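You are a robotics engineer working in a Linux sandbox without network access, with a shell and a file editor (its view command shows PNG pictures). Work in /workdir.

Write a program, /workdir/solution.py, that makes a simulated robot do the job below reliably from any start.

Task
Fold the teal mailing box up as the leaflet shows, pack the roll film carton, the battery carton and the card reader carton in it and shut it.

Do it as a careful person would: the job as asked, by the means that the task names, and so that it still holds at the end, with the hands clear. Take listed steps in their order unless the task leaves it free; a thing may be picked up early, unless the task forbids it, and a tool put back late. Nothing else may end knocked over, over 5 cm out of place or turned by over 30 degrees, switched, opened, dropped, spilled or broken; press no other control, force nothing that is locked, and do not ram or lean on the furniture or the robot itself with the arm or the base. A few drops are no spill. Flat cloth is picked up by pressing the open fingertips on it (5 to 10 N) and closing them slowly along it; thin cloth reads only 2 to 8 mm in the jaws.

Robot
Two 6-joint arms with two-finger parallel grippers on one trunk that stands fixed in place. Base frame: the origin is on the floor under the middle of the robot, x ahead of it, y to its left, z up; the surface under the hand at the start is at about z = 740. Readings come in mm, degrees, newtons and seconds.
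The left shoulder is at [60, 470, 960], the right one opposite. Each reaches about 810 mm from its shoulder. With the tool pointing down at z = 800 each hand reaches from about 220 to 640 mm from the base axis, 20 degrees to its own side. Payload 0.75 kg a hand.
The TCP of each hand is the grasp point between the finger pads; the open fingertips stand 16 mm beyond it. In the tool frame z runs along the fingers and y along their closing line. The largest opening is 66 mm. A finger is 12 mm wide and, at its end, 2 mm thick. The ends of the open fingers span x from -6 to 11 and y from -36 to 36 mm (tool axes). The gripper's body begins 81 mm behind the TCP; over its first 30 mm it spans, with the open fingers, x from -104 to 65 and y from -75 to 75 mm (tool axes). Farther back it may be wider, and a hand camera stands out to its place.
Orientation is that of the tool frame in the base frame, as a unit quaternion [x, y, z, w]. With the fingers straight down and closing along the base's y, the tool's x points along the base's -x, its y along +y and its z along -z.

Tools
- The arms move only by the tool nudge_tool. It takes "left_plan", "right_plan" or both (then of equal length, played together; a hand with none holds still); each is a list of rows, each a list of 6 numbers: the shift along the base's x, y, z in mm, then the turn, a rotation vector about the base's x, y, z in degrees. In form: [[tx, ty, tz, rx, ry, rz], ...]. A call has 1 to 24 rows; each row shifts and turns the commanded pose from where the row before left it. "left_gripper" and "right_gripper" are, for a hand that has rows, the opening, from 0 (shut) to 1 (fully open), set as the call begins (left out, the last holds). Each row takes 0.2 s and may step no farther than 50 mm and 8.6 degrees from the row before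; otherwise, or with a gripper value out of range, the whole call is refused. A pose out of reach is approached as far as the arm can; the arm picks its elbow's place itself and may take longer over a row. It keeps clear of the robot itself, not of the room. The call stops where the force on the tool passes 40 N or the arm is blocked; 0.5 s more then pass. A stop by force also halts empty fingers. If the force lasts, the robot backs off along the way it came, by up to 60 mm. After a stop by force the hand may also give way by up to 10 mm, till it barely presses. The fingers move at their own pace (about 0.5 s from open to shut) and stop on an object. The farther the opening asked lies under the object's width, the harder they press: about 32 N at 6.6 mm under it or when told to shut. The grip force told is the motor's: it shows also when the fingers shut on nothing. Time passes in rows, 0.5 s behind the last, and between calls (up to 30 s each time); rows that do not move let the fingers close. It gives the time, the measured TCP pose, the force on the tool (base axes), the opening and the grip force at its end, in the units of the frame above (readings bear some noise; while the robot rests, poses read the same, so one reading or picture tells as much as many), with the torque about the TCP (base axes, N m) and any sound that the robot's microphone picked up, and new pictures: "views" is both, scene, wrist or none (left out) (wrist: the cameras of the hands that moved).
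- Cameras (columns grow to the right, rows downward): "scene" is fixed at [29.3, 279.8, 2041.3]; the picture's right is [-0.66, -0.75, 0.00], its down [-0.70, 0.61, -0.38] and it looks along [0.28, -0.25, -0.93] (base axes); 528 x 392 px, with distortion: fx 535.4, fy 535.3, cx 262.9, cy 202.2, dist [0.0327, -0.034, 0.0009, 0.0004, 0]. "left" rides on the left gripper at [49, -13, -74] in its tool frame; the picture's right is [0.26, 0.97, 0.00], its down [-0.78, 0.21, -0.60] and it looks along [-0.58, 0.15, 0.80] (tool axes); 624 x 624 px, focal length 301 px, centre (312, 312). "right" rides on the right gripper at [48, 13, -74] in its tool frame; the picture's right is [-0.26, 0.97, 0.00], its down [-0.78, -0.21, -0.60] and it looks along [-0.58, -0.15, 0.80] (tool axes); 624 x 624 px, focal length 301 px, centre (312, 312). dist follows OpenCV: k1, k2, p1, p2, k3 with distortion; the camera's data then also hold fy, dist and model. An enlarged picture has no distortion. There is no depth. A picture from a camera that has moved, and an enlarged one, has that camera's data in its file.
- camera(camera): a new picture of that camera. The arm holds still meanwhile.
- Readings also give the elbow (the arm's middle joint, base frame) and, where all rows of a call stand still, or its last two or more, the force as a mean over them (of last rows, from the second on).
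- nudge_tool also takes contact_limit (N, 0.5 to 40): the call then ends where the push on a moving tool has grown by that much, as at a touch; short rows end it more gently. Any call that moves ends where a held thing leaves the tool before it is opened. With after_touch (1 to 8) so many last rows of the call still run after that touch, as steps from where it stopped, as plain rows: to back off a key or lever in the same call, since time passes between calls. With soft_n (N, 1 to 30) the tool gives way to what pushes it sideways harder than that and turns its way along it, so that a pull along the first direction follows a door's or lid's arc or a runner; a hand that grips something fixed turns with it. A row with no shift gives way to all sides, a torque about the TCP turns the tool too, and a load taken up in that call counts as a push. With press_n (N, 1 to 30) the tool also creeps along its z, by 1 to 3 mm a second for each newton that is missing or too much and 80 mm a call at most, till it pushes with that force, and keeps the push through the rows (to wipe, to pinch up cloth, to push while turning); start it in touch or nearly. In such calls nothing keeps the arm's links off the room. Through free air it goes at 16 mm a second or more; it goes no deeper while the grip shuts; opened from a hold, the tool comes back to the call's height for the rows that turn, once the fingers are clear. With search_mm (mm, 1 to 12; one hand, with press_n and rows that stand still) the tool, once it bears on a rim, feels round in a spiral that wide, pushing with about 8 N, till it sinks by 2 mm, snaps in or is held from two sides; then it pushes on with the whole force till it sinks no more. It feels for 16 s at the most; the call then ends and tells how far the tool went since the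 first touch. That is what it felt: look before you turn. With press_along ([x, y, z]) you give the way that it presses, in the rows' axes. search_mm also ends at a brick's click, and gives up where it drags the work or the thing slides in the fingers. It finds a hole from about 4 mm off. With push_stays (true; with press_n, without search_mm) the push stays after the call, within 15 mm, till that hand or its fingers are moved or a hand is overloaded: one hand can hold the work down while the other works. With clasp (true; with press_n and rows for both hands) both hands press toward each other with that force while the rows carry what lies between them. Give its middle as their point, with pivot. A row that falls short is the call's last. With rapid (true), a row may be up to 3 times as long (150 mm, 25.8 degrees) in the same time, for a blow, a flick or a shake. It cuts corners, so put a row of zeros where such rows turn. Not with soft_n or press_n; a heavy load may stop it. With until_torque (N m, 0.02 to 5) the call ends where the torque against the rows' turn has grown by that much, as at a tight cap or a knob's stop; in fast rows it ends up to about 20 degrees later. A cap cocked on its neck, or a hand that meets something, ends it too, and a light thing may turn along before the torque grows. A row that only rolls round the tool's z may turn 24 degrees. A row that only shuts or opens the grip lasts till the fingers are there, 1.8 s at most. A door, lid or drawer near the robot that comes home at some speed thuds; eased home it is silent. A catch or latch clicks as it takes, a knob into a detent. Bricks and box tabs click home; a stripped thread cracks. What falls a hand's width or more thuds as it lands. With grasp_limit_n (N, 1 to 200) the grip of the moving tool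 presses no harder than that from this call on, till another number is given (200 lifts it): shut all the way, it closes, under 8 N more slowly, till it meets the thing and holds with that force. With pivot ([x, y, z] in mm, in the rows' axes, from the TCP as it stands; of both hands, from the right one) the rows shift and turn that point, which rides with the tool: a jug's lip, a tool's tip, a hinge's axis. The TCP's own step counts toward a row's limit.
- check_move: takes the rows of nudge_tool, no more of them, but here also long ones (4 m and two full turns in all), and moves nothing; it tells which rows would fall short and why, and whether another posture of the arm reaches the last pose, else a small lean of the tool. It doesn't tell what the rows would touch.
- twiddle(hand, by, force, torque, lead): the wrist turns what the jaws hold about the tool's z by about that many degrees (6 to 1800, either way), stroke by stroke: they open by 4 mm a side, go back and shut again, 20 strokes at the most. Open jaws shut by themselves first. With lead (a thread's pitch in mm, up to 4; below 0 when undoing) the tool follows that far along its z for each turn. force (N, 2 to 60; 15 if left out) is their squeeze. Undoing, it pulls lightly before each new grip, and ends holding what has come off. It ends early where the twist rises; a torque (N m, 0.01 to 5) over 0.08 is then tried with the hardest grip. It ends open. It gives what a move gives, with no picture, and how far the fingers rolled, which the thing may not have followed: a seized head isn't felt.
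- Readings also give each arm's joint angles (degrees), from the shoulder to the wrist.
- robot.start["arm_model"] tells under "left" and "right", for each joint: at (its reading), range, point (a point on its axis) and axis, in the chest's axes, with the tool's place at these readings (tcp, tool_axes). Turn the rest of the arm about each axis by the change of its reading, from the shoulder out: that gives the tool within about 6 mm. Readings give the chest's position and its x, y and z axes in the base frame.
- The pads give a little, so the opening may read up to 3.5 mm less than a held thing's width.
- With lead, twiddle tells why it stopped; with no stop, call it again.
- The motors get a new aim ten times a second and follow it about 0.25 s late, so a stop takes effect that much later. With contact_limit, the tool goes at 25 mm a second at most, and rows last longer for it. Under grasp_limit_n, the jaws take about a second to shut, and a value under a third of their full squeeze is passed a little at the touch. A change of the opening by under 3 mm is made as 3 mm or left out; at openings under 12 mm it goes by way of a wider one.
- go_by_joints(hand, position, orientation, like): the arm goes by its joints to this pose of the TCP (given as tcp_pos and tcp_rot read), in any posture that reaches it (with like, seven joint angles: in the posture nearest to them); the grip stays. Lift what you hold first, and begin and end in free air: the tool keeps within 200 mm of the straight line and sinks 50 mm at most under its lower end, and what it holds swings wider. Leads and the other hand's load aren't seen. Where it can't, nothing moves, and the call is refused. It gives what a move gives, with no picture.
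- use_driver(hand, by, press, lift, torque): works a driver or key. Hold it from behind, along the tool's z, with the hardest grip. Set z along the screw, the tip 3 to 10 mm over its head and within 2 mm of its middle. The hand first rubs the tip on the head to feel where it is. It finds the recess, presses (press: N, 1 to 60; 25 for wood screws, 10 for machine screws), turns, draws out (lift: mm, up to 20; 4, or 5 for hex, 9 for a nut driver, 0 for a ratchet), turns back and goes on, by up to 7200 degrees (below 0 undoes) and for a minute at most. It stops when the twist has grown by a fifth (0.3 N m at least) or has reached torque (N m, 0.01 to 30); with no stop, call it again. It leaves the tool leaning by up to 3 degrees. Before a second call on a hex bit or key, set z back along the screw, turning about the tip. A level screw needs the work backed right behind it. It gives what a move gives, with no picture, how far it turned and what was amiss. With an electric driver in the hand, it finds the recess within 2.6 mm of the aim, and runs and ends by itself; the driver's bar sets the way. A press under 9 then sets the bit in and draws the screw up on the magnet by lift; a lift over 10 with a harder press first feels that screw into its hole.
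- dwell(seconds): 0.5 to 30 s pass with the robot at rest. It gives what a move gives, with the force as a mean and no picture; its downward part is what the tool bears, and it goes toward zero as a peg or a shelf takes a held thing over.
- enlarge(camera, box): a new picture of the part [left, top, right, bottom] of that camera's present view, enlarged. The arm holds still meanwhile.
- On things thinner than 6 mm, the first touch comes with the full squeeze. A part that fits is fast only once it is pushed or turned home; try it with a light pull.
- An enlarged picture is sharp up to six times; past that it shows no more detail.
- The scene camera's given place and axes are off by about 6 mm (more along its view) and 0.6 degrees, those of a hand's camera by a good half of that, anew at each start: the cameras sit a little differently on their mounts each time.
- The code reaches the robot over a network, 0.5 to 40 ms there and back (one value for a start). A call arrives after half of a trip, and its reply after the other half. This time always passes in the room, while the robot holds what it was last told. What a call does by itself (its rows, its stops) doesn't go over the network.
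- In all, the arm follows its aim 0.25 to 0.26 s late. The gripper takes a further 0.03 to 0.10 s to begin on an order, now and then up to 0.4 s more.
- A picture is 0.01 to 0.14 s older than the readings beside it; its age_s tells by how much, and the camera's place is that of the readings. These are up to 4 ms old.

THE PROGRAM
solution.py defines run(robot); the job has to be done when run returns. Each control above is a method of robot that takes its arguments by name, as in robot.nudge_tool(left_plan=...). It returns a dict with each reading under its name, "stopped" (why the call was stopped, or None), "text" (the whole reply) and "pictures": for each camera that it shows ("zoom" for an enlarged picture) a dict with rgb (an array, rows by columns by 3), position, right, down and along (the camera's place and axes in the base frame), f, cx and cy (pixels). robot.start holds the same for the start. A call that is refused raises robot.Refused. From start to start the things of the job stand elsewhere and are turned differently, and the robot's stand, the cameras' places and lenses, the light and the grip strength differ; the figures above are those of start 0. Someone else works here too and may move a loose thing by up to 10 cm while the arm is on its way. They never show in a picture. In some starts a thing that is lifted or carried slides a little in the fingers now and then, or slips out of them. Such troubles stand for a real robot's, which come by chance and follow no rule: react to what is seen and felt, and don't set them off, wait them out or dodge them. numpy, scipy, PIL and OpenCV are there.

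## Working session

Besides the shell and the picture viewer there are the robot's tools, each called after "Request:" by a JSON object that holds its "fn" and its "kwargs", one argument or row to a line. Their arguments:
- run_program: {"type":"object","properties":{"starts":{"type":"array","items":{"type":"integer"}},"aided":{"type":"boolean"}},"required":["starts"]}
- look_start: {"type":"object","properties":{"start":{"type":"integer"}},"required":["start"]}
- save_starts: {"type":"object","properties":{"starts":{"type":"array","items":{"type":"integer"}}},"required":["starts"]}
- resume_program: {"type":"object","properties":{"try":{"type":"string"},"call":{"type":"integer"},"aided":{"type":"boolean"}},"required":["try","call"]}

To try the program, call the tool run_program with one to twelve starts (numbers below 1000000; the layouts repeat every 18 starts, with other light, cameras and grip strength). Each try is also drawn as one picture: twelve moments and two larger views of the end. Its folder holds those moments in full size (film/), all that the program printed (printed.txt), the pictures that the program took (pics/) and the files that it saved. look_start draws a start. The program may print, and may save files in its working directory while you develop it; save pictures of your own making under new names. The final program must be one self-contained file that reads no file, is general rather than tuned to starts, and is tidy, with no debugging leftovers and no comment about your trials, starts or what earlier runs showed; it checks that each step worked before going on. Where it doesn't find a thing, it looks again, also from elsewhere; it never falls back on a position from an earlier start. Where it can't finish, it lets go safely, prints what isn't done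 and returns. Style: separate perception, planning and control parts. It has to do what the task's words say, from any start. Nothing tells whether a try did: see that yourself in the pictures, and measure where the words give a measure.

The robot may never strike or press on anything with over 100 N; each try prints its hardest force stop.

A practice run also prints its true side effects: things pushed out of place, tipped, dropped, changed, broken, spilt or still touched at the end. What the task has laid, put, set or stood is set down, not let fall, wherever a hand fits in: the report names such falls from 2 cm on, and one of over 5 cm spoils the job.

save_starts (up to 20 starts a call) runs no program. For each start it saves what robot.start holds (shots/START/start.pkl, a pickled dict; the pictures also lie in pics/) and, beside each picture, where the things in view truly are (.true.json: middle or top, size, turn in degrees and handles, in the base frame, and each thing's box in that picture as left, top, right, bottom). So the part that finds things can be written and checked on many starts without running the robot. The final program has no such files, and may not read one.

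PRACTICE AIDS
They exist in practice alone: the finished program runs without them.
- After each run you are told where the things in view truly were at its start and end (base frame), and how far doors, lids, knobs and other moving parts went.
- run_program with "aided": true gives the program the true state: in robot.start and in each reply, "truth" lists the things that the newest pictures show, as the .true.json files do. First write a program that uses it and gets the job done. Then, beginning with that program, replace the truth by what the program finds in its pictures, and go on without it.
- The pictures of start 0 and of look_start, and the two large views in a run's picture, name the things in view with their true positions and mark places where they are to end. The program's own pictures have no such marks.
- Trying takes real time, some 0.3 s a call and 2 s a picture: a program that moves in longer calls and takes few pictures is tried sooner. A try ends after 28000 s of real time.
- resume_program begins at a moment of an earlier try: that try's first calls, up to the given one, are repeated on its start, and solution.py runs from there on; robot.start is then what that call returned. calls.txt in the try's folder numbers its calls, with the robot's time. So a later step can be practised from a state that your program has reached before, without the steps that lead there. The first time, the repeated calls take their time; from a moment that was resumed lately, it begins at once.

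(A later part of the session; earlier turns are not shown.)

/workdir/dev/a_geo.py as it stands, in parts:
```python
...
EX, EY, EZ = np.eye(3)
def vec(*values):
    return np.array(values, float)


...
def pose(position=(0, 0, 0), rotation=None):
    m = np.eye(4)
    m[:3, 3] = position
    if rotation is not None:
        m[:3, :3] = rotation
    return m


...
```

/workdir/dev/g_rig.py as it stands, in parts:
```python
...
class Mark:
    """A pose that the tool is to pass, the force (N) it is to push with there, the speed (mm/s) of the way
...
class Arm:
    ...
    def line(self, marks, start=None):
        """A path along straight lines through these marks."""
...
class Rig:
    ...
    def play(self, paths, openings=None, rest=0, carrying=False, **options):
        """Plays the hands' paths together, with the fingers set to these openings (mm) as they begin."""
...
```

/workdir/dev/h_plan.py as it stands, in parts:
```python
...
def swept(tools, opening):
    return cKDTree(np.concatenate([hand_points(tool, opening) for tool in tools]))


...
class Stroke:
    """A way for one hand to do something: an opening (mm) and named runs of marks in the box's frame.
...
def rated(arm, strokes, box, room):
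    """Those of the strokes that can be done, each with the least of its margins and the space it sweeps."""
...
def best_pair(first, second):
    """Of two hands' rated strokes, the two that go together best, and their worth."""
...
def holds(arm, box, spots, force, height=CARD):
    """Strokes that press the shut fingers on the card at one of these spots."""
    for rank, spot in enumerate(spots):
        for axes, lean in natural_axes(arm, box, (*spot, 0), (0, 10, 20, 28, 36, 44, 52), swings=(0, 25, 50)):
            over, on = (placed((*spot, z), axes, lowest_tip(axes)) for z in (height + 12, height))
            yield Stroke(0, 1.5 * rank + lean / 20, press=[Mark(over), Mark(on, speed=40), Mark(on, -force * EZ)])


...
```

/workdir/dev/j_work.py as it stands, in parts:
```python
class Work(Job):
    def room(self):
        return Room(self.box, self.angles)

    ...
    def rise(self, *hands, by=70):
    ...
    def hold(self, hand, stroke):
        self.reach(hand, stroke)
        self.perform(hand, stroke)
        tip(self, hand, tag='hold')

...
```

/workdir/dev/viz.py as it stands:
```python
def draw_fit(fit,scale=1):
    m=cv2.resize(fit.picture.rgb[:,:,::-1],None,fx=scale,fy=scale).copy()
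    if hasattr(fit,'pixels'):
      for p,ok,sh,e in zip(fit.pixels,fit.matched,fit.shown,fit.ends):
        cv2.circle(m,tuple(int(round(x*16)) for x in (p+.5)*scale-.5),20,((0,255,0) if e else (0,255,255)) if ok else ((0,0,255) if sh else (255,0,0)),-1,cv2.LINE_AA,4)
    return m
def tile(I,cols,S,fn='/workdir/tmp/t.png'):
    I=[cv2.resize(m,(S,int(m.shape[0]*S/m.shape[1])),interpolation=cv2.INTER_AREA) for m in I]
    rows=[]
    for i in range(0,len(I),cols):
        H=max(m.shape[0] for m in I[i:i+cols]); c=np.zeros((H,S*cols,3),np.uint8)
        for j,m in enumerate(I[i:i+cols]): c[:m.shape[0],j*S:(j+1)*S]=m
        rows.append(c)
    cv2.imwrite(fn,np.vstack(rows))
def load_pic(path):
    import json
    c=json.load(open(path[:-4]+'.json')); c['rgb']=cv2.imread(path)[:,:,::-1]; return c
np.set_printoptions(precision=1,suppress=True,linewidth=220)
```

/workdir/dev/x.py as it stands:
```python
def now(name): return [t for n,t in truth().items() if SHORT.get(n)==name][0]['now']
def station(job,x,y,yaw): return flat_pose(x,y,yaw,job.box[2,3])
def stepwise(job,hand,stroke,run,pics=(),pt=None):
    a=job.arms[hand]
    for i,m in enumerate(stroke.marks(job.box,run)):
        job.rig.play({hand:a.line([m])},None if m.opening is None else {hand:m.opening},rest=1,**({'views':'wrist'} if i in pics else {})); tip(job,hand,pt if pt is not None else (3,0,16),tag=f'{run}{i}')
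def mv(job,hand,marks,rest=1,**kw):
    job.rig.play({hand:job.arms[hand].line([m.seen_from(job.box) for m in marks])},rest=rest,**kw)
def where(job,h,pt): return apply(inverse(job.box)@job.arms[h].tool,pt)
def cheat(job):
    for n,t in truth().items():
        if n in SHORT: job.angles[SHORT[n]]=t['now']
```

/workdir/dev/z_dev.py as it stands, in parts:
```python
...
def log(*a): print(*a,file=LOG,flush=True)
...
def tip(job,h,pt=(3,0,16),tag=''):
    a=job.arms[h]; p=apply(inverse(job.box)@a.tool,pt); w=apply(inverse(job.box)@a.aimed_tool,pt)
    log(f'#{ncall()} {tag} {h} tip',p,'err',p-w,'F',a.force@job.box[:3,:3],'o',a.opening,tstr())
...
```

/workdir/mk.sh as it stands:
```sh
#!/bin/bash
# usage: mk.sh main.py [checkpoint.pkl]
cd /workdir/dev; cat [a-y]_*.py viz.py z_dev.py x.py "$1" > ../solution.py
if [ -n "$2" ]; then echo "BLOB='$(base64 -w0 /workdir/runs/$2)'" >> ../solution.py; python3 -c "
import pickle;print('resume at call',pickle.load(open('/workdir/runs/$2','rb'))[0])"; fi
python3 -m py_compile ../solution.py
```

Request:
{"fn": "resume_program", "kwargs": {
  "try": "027_start5",
  "call": 177,
  "aided": true
}}

```text
start 5: the program ran to its end; ended at 454 s after 15 calls; force stops 0; side effects: order box front is still touched; order box inner is still touched; picture: runs/029_start5/film.png
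truly, at the start (base frame, mm): teal mailing box middle [352.0, 77.0, 741.0], turned -2.0 degrees; roll film carton middle [536.0, -252.0, 762.0], turned 82.0 degrees; teal mailing box inside top [352.0, 79.0, 743.0], turned -2.0 degrees; battery carton middle [453.0, -230.0, 759.0], turned 73.0 degrees; card reader carton middle [369.0, -217.0, 758.0], turned 81.0 degrees; teal mailing box front wall middle [348.0, -21.0, 741.0], turned to -0.0 degrees (shut 90.0, open 0.0); teal mailing box wall top middle [347.0, -51.0, 741.0], turned to -0.0 degrees (shut 90.0, open 0.0); teal mailing box left side middle [239.0, 82.0, 741.0], turned to -0.0 degrees (shut 90.0, open 0.0); teal mailing box right side middle [465.0, 73.0, 741.0], turned to -0.0 degrees (shut 90.0, open 0.0); teal mailing box back wall middle [356.0, 176.0, 741.0], turned to -0.0 degrees (shut 90.0, open 0.0); teal mailing box inner wall middle [345.0, -80.0, 741.0], turned to -0.0 degrees (shut 90.0, open 0.0); teal mailing box left front ear middle [235.0, -15.0, 741.0], turned to -0.0 degrees (shut 90.0, open 0.0); teal mailing box right front ear middle [461.0, -25.0, 741.0], turned to -0.0 degrees (shut 90.0, open 0.0); teal mailing box left back ear middle [243.0, 180.0, 741.0], turned to 0.0 degrees (shut 90.0, open 0.0); teal mailing box right back ear middle [469.0, 170.0, 741.0], turned to 0.0 degrees (shut 90.0, open 0.0); mail order leaflet middle [633.0, 101.0, 873.0], turned -103.0 degrees
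truly, at the end (base frame, mm): teal mailing box middle [311.0, 102.0, 741.0], turned -8.0 degrees; roll film carton middle [536.0, -252.0, 762.0], turned 82.0 degrees; teal mailing box inside top [311.0, 104.0, 743.0], turned -8.0 degrees; battery carton middle [453.0, -230.0, 759.0], turned 73.0 degrees; card reader carton middle [369.0, -217.0, 758.0], turned 81.0 degrees; teal mailing box inner wall middle [303.0, 46.0, 774.0], turned to 99.2 degrees (shut 90.0, open 0.0); teal mailing box front wall middle [301.0, 30.0, 768.0], turned to 88.7 degrees (shut 90.0, open 0.0); teal mailing box wall top middle [301.0, 33.0, 796.0], turned to 59.0 degrees (shut 90.0, open 0.0); teal mailing box right side middle [398.0, 89.0, 768.0], turned to 87.4 degrees (shut 90.0, open 0.0); teal mailing box right back ear middle [381.0, 169.0, 769.0], turned to 72.7 degrees (shut 90.0, open 0.0); teal mailing box left back ear middle [263.0, 188.0, 769.0], turned to 70.8 degrees (shut 90.0, open 0.0); teal mailing box back wall middle [325.0, 199.0, 741.0], turned to -0.0 degrees (shut 90.0, open 0.0); teal mailing box lid middle [339.0, 291.0, 742.0], turned to 0.0 degrees (shut 90.0, open 0.0); teal mailing box right lid wing middle [440.0, 280.0, 742.0], turned to 0.3 degrees (shut 90.0, open 0.0); teal mailing box left lid wing middle [238.0, 309.0, 742.0], turned to 0.4 degrees (shut 90.0, open 0.0); mail order work board middle [453.0, -233.0, 744.0], turned 78.0 degrees
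truly, parts that move: teal mailing box front wall turns from 90 (shut) to 0 (open) degrees: -0 at the start, -0 to 90.3 on the way, 88.7 at the end; teal mailing box wall top turns from 90 (shut) to 0 (open) degrees: -0 at the start, -0 to 70.7 on the way, 59 at the end; teal mailing box left side turns from 90 (shut) to 0 (open) degrees: -0 at the start, -0 to 88.3 on the way, 87.4 at the end; teal mailing box right side turns from 90 (shut) to 0 (open) degrees: -0 at the start, -0 to 88.3 on the way, 87.4 at the end; teal mailing box back wall turns from 90 (shut) to 0 (open) degrees: -0 at the start, -1 to 0.2 on the way, -0 at the end; teal mailing box inner wall turns from 90 (shut) to 0 (open) degrees: -0 at the start, -0 to 116.5 on the way, 99.2 at the end; teal mailing box left front ear turns from 90 (shut) to 0 (open) degrees: -0 at the start, -0 to -0 on the way, -0 at the end; teal mailing box right front ear turns from 90 (shut) to 0 (open) degrees: -0 at the start, -0 to -0 on the way, -0 at the end
```

```bash
cd /workdir && cut -c1-250 runs/029_start5/log.txt
```

```text
#178 0,15 right tip [ -2.3 -65.6  10.6] err [-2.5  1.9  0.9] F [0.5 0.2 2.8] o 15.6 TRUE [308.0, 110.0, 741.0]-7.0/0 front=90 inner=108 sideL=88 sideR=88 top=67
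#179 0,15 right tip [ 28.1 -65.5  10.1] err [-7.1  2.   0.4] F [-6.2 -9.3  2.6] o 15.8 TRUE [308.0, 110.0, 741.0]-7.0/0 front=90 inner=112 sideL=88 sideR=88 top=62
#180 0,22 right tip [ 30.4 -64.   11.5] err [-4.9  3.4  1.8] F [ -7.1 -13.2   2.8] o 22.2 TRUE [308.0, 110.0, 741.0]-7.0/0 front=89 inner=107 sideL=88 sideR=88 top=61
#181 0,0 right tip [ 30.6 -66.1  10.7] err [-4.7  1.4  1. ] F [0.5 4.9 8.9] o 8.8 TRUE [309.0, 110.0, 741.0]-7.0/0 front=90 inner=116 sideL=88 sideR=88 top=63
14.705260937082244
#185 hold left tip [-64.2 -67.3  59.6] err [ 2.  -1.1  2.6] F [ 0.8 -0.6 19.9] o 0.0 TRUE [310.0, 111.0, 745.0]-7.0/3 front=90 inner=114 sideL=88 sideR=88 top=66
#186 0,13 right tip [ 32.5 -65.6  10.4] err [-2.7  1.9  0.7] F [-3.5 -4.2  3.7] o 13.6 TRUE [311.0, 110.0, 742.0]-8.0/1 front=90 inner=104 sideL=88 sideR=88 top=71
#187  left tip [-64.3 -66.1  58.9] err [ 1.9 -0.   1.9] F [ 4.3 -6.6 33.6] o 0.0 TRUE [311.0, 110.0, 742.0]-8.0/0 front=90 inner=104 sideL=88 sideR=88 top=71
#188 0,0 right tip [ 32.8 -65.2  10.6] err [-2.5  2.3  0.9] F [-2.3 -3.5  4.3] o 12.4 TRUE [311.0, 110.0, 742.0]-8.0/0 front=90 inner=104 sideL=88 sideR=88 top=71
#189 0,15 right tip [ 34.6 -66.   10.5] err [-0.7  1.5  0.8] F [-0.7 -2.9  2.2] o 15.6 TRUE [311.0, 110.0, 742.0]-8.0/0 front=90 inner=104 sideL=88 sideR=88 top=71
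#191 0,15 right tip [ 34.6 -66.   10.4] err [-0.6  1.5  0.7] F [-1.1 -2.   2.8] o 14.4 TRUE [312.0, 109.0, 742.0]-8.0/0 front=90 inner=106 sideL=88 sideR=88 top=68
#192 0,30 right tip [ 34.6 -66.1  10.3] err [-0.6  1.4  0.6] F [-1.2 -3.   2.7] o 28.4 TRUE [311.0, 102.0, 741.0]-8.0/0 front=89 inner=99 sideL=87 sideR=87 top=59
real s 60
```

```bash
cd /workdir && cat > dev/m1.py <<'E'
def main(job):
    ONLY.extend(['front','top','inner'])
    R,L=job.arms['right'],job.arms['left']; B=job.box[:3,:3]
    T=R.aimed_tool
    def go(fz,o,**k):
        job.rig.play({'right':R.line([Mark(T,B@vec(0,0,fz),30)])},{'right':o},rest=4,**k); log(job.rig.reply['right_gripper_force'],end=' '); tip(job,'right',tag=f'{fz},{o},{k}')
    go(0,15); T=pose(B@vec(35,0,0))@T; go(0,15); go(0,0); go(-8,0,grasp_limit_n=12)
    H=rated(L,holds(L,job.box,[(-66,-66)],20,57),job.box,job.room())
    w,_,s=best_pair([(16,Stroke(0),swept([T],10))],H); log(w)
    job.rise('left',by=30); job.hold('left',s)
    job.rig.play({'left':[(L.aim,-31*EZ)]},rest=3); tip(job,'left')
    go(-15,0); go(-25,0); go(-15,0,grasp_limit_n=8); go(-10,0,grasp_limit_n=5); go(0,15,grasp_limit_n=200); job.rise('left',by=20); go(0,15); go(0,30)
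E
./mk.sh m1.py 027_start5/ck_pinched.pkl
```

```text
resume at call 177
```

Request:
{"fn": "resume_program", "kwargs": {
  "try": "027_start5",
  "call": 177,
  "aided": true
}}

```text
start 5: the program crashed; ended at 425 s after 1 calls; force stops 0; side effects: order box is still touched; order box inner is still touched; order box right back ear is still touched; picture: runs/030_start5/film.png
truly, at the start (base frame, mm): teal mailing box middle [352.0, 77.0, 741.0], turned -2.0 degrees; roll film carton middle [536.0, -252.0, 762.0], turned 82.0 degrees; teal mailing box inside top [352.0, 79.0, 743.0], turned -2.0 degrees; battery carton middle [453.0, -230.0, 759.0], turned 73.0 degrees; card reader carton middle [369.0, -217.0, 758.0], turned 81.0 degrees; teal mailing box front wall middle [348.0, -21.0, 741.0], turned to -0.0 degrees (shut 90.0, open 0.0); teal mailing box wall top middle [347.0, -51.0, 741.0], turned to -0.0 degrees (shut 90.0, open 0.0); teal mailing box left side middle [239.0, 82.0, 741.0], turned to -0.0 degrees (shut 90.0, open 0.0); teal mailing box right side middle [465.0, 73.0, 741.0], turned to -0.0 degrees (shut 90.0, open 0.0); teal mailing box back wall middle [356.0, 176.0, 741.0], turned to -0.0 degrees (shut 90.0, open 0.0); teal mailing box inner wall middle [345.0, -80.0, 741.0], turned to -0.0 degrees (shut 90.0, open 0.0); teal mailing box left front ear middle [235.0, -15.0, 741.0], turned to -0.0 degrees (shut 90.0, open 0.0); teal mailing box right front ear middle [461.0, -25.0, 741.0], turned to -0.0 degrees (shut 90.0, open 0.0); teal mailing box left back ear middle [243.0, 180.0, 741.0], turned to 0.0 degrees (shut 90.0, open 0.0); teal mailing box right back ear middle [469.0, 170.0, 741.0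], turned to 0.0 degrees (shut 90.0, open 0.0); mail order leaflet middle [633.0, 101.0, 873.0], turned -103.0 degrees
truly, at the end (base frame, mm): teal mailing box middle [308.0, 110.0, 741.0], turned -7.0 degrees; roll film carton middle [536.0, -252.0, 762.0], turned 82.0 degrees; teal mailing box inside top [308.0, 112.0, 743.0], turned -7.0 degrees; battery carton middle [453.0, -230.0, 759.0], turned 73.0 degrees; card reader carton middle [369.0, -217.0, 758.0], turned 81.0 degrees; teal mailing box front wall middle [299.0, 39.0, 768.0], turned to 89.6 degrees (shut 90.0, open 0.0); teal mailing box inner wall middle [300.0, 47.0, 771.0], turned to 107.5 degrees (shut 90.0, open 0.0); teal mailing box wall top middle [299.0, 42.0, 796.0], turned to 67.0 degrees (shut 90.0, open 0.0); teal mailing box back wall middle [320.0, 207.0, 741.0], turned to 0.2 degrees (shut 90.0, open 0.0); teal mailing box right back ear middle [376.0, 179.0, 769.0], turned to 72.6 degrees (shut 90.0, open 0.0); teal mailing box left back ear middle [258.0, 194.0, 769.0], turned to 70.8 degrees (shut 90.0, open 0.0); teal mailing box right side middle [394.0, 99.0, 768.0], turned to 87.8 degrees (shut 90.0, open 0.0); teal mailing box left side middle [221.0, 121.0, 768.0], turned to 88.0 degrees (shut 90.0, open 0.0); teal mailing box lid middle [331.0, 300.0, 742.0], turned to -0.1 degrees (shut 90.0, open 0.0); teal mailing box right lid wing middle [432.0, 291.0, 742.0], turned to 0.3 degrees (shut 90.0, open 0.0); teal mailing box left lid wing middle [230.0, 315.0, 742.0], turned to 0.4 degrees (shut 90.0, open 0.0)
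truly, parts that move: teal mailing box front wall turns from 90 (shut) to 0 (open) degrees: -0 at the start, -0 to 89.8 on the way, 89.6 at the end; teal mailing box wall top turns from 90 (shut) to 0 (open) degrees: -0 at the start, -0 to 69.6 on the way, 67 at the end; teal mailing box left side turns from 90 (shut) to 0 (open) degrees: -0 at the start, -0 to 88 on the way, 88 at the end; teal mailing box right side turns from 90 (shut) to 0 (open) degrees: -0 at the start, -0 to 87.8 on the way, 87.8 at the end; teal mailing box back wall turns from 90 (shut) to 0 (open) degrees: -0 at the start, -0 to 0.2 on the way, 0.2 at the end; teal mailing box inner wall turns from 90 (shut) to 0 (open) degrees: -0 at the start, -0 to 108.2 on the way, 107.5 at the end; teal mailing box left front ear turns from 90 (shut) to 0 (open) degrees: -0 at the start, -0 to -0 on the way, -0 at the end; teal mailing box right front ear turns from 90 (shut) to 0 (open) degrees: -0 at the start, -0 to -0 on the way, -0 at the end
Traceback (most recent call last):
  File "solution.py", line 1430, in run
    try: main(restore(robot,BLOB) if 'BLOB' in globals() else Work(robot))
         ~~~~^^^^^^^^^^^^^^^^^^^^^^^^^^^^^^^^^^^^^^^^^^^^^^^^^^^^^^^^^^^^^
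  File "solution.py", line 1451, in main
    go(0,15); T=pose(B@vec(35,0,0))@T; go(0,15); go(0,0); go(-8,0,grasp_limit_n=12)
    ~~^^^^^^
  File "solution.py", line 1450, in go
    job.rig.play({'right':R.line([Mark(T,B@vec(0,0,fz),30)])},{'right':o},rest=4,**k); log(job.rig.reply['right_gripper_force'],end=' '); tip(job,'right',tag=f'{fz},{o},{k}')
                                                                                       ~~~^^^^^^^^^^^^^^^^^^^^^^^^^^^^^^^^^^^^^^^^^^^^^^
TypeError: log() got an unexpected keyword argument 'end'
```

```bash
cd /workdir && cut -c1-250 runs/030_start5/log.txt
```

```text
real s 3
```

```bash
cd /workdir && ls dev && cat mk.sh && cat dev/m1.py && wc -l dev/*.py
```

```text
a_geo.py
b_kin.py
c_model.py
d_see.py
e1.py
e2.py
e3.py
e4.py
e5.py
e_find.py
g_rig.py
h_plan.py
i_job.py
j_work.py
lib0.py
lib1.py
m1.py
m2.py
off.py
viz.py
x.py
z_dev.py
#!/bin/bash
# usage: mk.sh main.py [checkpoint.pkl]
cd /workdir/dev; cat [a-y]_*.py viz.py z_dev.py x.py "$1" > ../solution.py
if [ -n "$2" ]; then echo "BLOB='$(base64 -w0 /workdir/runs/$2)'" >> ../solution.py; python3 -c "
import pickle;print('resume at call',pickle.load(open('/workdir/runs/$2','rb'))[0])"; fi
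python3 -m py_compile ../solution.py
def main(job):
    ONLY.extend(['front','top','inner'])
    R,L=job.arms['right'],job.arms['left']; B=job.box[:3,:3]
    T=R.aimed_tool
    def go(fz,o,**k):
        job.rig.play({'right':R.line([Mark(T,B@vec(0,0,fz),30)])},{'right':o},rest=4,**k); log(job.rig.reply['right_gripper_force'],end=' '); tip(job,'right',tag=f'{fz},{o},{k}')
    go(0,15); T=pose(B@vec(35,0,0))@T; go(0,15); go(0,0); go(-8,0,grasp_limit_n=12)
    H=rated(L,holds(L,job.box,[(-66,-66)],20,57),job.box,job.room())
    w,_,s=best_pair([(16,Stroke(0),swept([T],10))],H); log(w)
    job.rise('left',by=30); job.hold('left',s)
    job.rig.play({'left':[(L.aim,-31*EZ)]},rest=3); tip(job,'left')
    go(-15,0); go(-25,0); go(-15,0,grasp_limit_n=8); go(-10,0,grasp_limit_n=5); go(0,15,grasp_limit_n=200); job.rise('left',by=20); go(0,15); go(0,30)
   83 dev/a_geo.py
   70 dev/b_kin.py
   80 dev/c_model.py
  196 dev/d_see.py
   25 dev/e1.py
   32 dev/e2.py
   30 dev/e3.py
   36 dev/e4.py
   12 dev/e5.py
   90 dev/e_find.py
  191 dev/g_rig.py
  431 dev/h_plan.py
   61 dev/i_job.py
  161 dev/j_work.py
   63 dev/lib0.py
   73 dev/lib1.py
   12 dev/m1.py
   15 dev/m2.py
    9 dev/off.py
   18 dev/viz.py
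   12 dev/x.py
   51 dev/z_dev.py
 1751 total
```

```bash
cd /workdir && cat dev/a_geo.py dev/b_kin.py dev/c_model.py
```

```text
import re
from functools import lru_cache
from itertools import groupby, product

import cv2
import numpy as np
from scipy.optimize import least_squares
from scipy.spatial import cKDTree
from scipy.spatial.transform import Rotation

HANDS = ("left", "right")
EX, EY, EZ = np.eye(3)


def vec(*values):
    return np.array(values, float)


def unit(v):
    return np.asarray(v, float) / np.linalg.norm(v)


def turn(rotvec):
    """Rotation matrix of a rotation vector in degrees."""
    x, y, z = np.radians(rotvec)
    angle = np.sqrt(x * x + y * y + z * z)
    if angle < 1e-12:
        return np.eye(3)
    k = np.array([[0, -z, y], [z, 0, -x], [-y, x, 0]]) / angle
    return np.eye(3) + np.sin(angle) * k + (1 - np.cos(angle)) * k @ k


def rotvec(matrix):
    return np.degrees(Rotation.from_matrix(matrix[:3, :3]).as_rotvec())


def pose(position=(0, 0, 0), rotation=None):
    m = np.eye(4)
    m[:3, 3] = position
    if rotation is not None:
        m[:3, :3] = rotation
    return m


def inverse(m):
    return pose(-m[:3, :3].T @ m[:3, 3], m[:3, :3].T)


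def apply(m, points):
    return np.asarray(points, float) @ m[:3, :3].T + m[:3, 3]


def turn_about(point, rotation_vector):
    r = turn(rotation_vector)
    return pose(point - r @ point, r)


def flat_pose(x, y, yaw, z=0.0):
    return pose((x, y, z), turn((0, 0, yaw)))


def yaw_of(m):
    return np.degrees(np.arctan2(m[1, 0], m[0, 0]))


def wrap(angle, period=360.0):
    return (angle + period / 2) % period - period / 2


def blend(a, b, s):
    """The pose at the fraction s of the way from a to b."""
    return pose(a[:3, 3] + s * (b[:3, 3] - a[:3, 3]),
                turn(s * rotvec(b[:3, :3] @ a[:3, :3].T)) @ a[:3, :3])


def sind(a):
    return np.sin(np.radians(a))


def cosd(a):
    return np.cos(np.radians(a))


class Kinematics:
    """Six joints with a spherical wrist; angles in degrees."""

    UPPER = vec(59.5, 0, 300)
    FOREARM = 300.0
    HAND = 199.75
    LOW = vec(-175, -104, 2, -175, -105, -175)
    HIGH = vec(175, 70, 178, 175, 126, 175)

    def __init__(self, hand):
        self.sign = -1.0 if hand == "left" else 1.0
        self.shoulder = vec(60, -470 * self.sign, 960)

    def chain(self, q):
        """Tool pose, and a point and the direction of each joint's axis."""
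        local = (self.sign * EZ, EY, EY, self.sign * EZ, EY, self.sign * EZ)
        links = (0 * EZ, self.UPPER, self.FOREARM * EZ, 0 * EZ, 0 * EZ, self.HAND * EZ)
        p, r, points, axes = self.shoulder, np.eye(3), [], []
        for angle, axis, link in zip(q, local, links):
            points.append(p)
            axes.append(r @ axis)
            r = r @ turn(axis * angle)
            p = p + r @ link
        return pose(p, r), np.array(points), np.array(axes)

    def forward(self, q):
        return self.chain(q)[0]

    def jacobian(self, q):
        """Tool shift (mm) and turn (rad) per radian of each joint."""
        tool, points, axes = self.chain(q)
        return np.vstack([np.cross(axes, tool[:3, 3] - points).T, axes.T])

    def solve(self, tool, near):
        """Joint angles for a tool pose, nearest to `near`; None if out of reach."""
        w = tool[:3, 3] - self.HAND * tool[:3, 2] - self.shoulder
        upper, reach = np.linalg.norm(self.UPPER), np.linalg.norm(w)
        c = (reach ** 2 - upper ** 2 - self.FOREARM ** 2) / (2 * upper * self.FOREARM)
        if abs(c) > 0.995:
            return None
        bend, heading = np.arccos(c), np.arctan2(w[1], w[0])
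        lean = np.arctan2(np.hypot(w[0], w[1]), w[2]) - np.arctan2(
            self.FOREARM * np.sin(bend), upper + self.FOREARM * c)
        crook = np.arctan2(self.UPPER[0], self.UPPER[2])
        arm = np.degrees([self.sign * heading, lean - crook, bend + crook])
        m = (turn(EZ * np.degrees(heading)) @ turn(EY * (arm[1] + arm[2]))).T @ tool[:3, :3]
        found = []
        for flip in (1, -1):
            wrist = np.degrees([self.sign * np.arctan2(flip * m[1, 2], flip * m[0, 2]),
                                flip * np.arccos(np.clip(m[2, 2], -1, 1)),
                                self.sign * np.arctan2(flip * m[2, 1], -flip * m[2, 0])])
            found.append(np.r_[arm, near[3:] + wrap(wrist - near[3:])])
        return min(found, key=lambda q: np.abs(q - near).sum())

    def weight_torques(self, q):
        """The torques (N m) that the arm's own weight puts on its joints."""
        tool, points, axes = self.chain(q)
        masses = (((points[1] + points[2]) / 2, 0.8, 2), ((points[2] + points[3]) / 2, 0.55, 3),
                  (apply(tool, (-12, 0, -110)), 0.75, 6))
        torques = np.zeros(6)
        for centre, mass, joints in masses:
            moments = np.cross(centre - points[:joints], (0, 0, -9.81e-3 * mass))
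            torques[:joints] += (moments * axes[:joints]).sum(1)
        return torques

    def margin(self, q):
        """Degrees left to the nearest joint limit."""
        return -1.0 if q is None else min((q - self.LOW).min(), (self.HIGH - q).min())


TABLE_Z = 740.0
CARD = 3.0


def mirrored(half):
    return half + [(-x, y) for x, y in reversed(half)]


def make_panels():
    """name: (parent, point on the crease, crease axis, outline), all in the flat blank's frame."""
    panels = {
        "base": (None, None, None, mirrored([(86.5, -71.5), (86.5, 71.5)])),
        "front": ("base", (0, -71.5), (-1, 0), mirrored([(88.3, -125.6), (88.3, -78), (86.5, -71.5)])),
        "top": ("front", (0, -124.6), (-1, 0), mirrored([(84.5, -131.2), (84.5, -124.6)])),
        "inner": ("top", (0, -131.2), (-1, 0), mirrored(
            [(30.3, -183.3), (32.3, -186.2), (63.5, -186.2), (65.5, -183.3), (81.3, -183.3), (84.3, -131.2)])),
        "back": ("base", (0, 71.5), (1, 0), mirrored([(86.6, 71.5), (86.6, 125.6)])),
        "lid": ("back", (0, 124.9), (1, 0), mirrored([(82.8, 124.9), (82.8, 258.2)])),
        "flap": ("lid", (0, 257.8), (1, 0), mirrored([(77.3, 257.8), (65.5, 302.3)])),
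    }
    ear = [(90, 68.3), (138.1, 68.3), (138.1, 108.5), (128.2, 128.4), (90, 128.4)]
    wing = [(82.2, 131.5), (91.4, 133.5), (100.3, 139.1), (109.3, 149.1), (118.2, 163), (127.2, 181),
            (127.2, 233.7), (82.2, 251.2)]
    side = [(86.5, -69.1), (139.8, -69.1), (139.8, 69.1), (86.5, 69.1)]
    for tag, s in (("L", -1), ("R", 1)):
        panels["side" + tag] = ("base", (s * 86.5, 0), (0, -s), [(s * x, y) for x, y in side][::s])
        panels["wing" + tag] = ("lid", (s * 82.2, 0), (0, -s), [(s * x, y) for x, y in wing][::s])
        for end, e in (("F", -1), ("B", 1)):
            panels["ear" + end + tag] = ("side" + tag, (0, e * 68.3), (e, 0),
                                         [(s * x, e * y) for x, y in ear][::s * e])
    return {name: (parent, parent and vec(*point, CARD / 2), parent and vec(*axis, 0), np.array(outline, float))
            for name, (parent, point, axis, outline) in panels.items()}


PANELS = make_panels()
CREASES = [name for name in PANELS if name != "base"]
SLOTS = [np.array([(s * 29.4, -67.8), (s * 29.4, -63.2), (s * 66.2, -63.2), (s * 66.2, -67.8)][::s])
         for s in (-1, 1)]


def panel_poses(angles):
    """Where each panel's points of the flat blank have gone, in the box's frame."""
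    poses = {}
    for name, (parent, point, axis, _) in PANELS.items():
        poses[name] = poses[parent] @ turn_about(point, axis * angles.get(name, 0.0)) if parent else np.eye(4)
    return poses


def inside(outline, points):
    x, y = points[..., 0, None], points[..., 1, None]
    a, b = outline, np.roll(outline, -1, 0)
    crosses = (a[:, 1] > y) != (b[:, 1] > y)
    at = a[:, 0] + (y - a[:, 1]) * (b[:, 0] - a[:, 0]) / (b[:, 1] - a[:, 1] + 1e-9)
    return (crosses & (x < at)).sum(-1) % 2 == 1


def make_edges(spacing=4.0):
    """Points on the cut edges of each panel, with the outward normals there."""
    edges = {}
    for name, (_, _, _, outline) in PANELS.items():
        points, normals = [], []
        for loop in [outline] + (SLOTS if name == "base" else []):
            for a, b in zip(loop, np.roll(loop, -1, 0)):
                length = np.linalg.norm(b - a)
                count = int((length - 2) / spacing + 0.5)
                for s in (np.arange(count) + 0.5) / max(count, 1):
                    points.append(a + (b - a) * s)
                    normals.append(vec(b[1] - a[1], a[0] - b[0]) / length)
        points, normals = np.array(points), np.array(normals)
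        cut = np.ones(len(points), bool)
        for other in PANELS:
            if other != name:
                cut &= ~inside(PANELS[other][3], points + 0.6 * normals)
        edges[name] = (points[cut], normals[cut])
    return edges


EDGES = make_edges()
```

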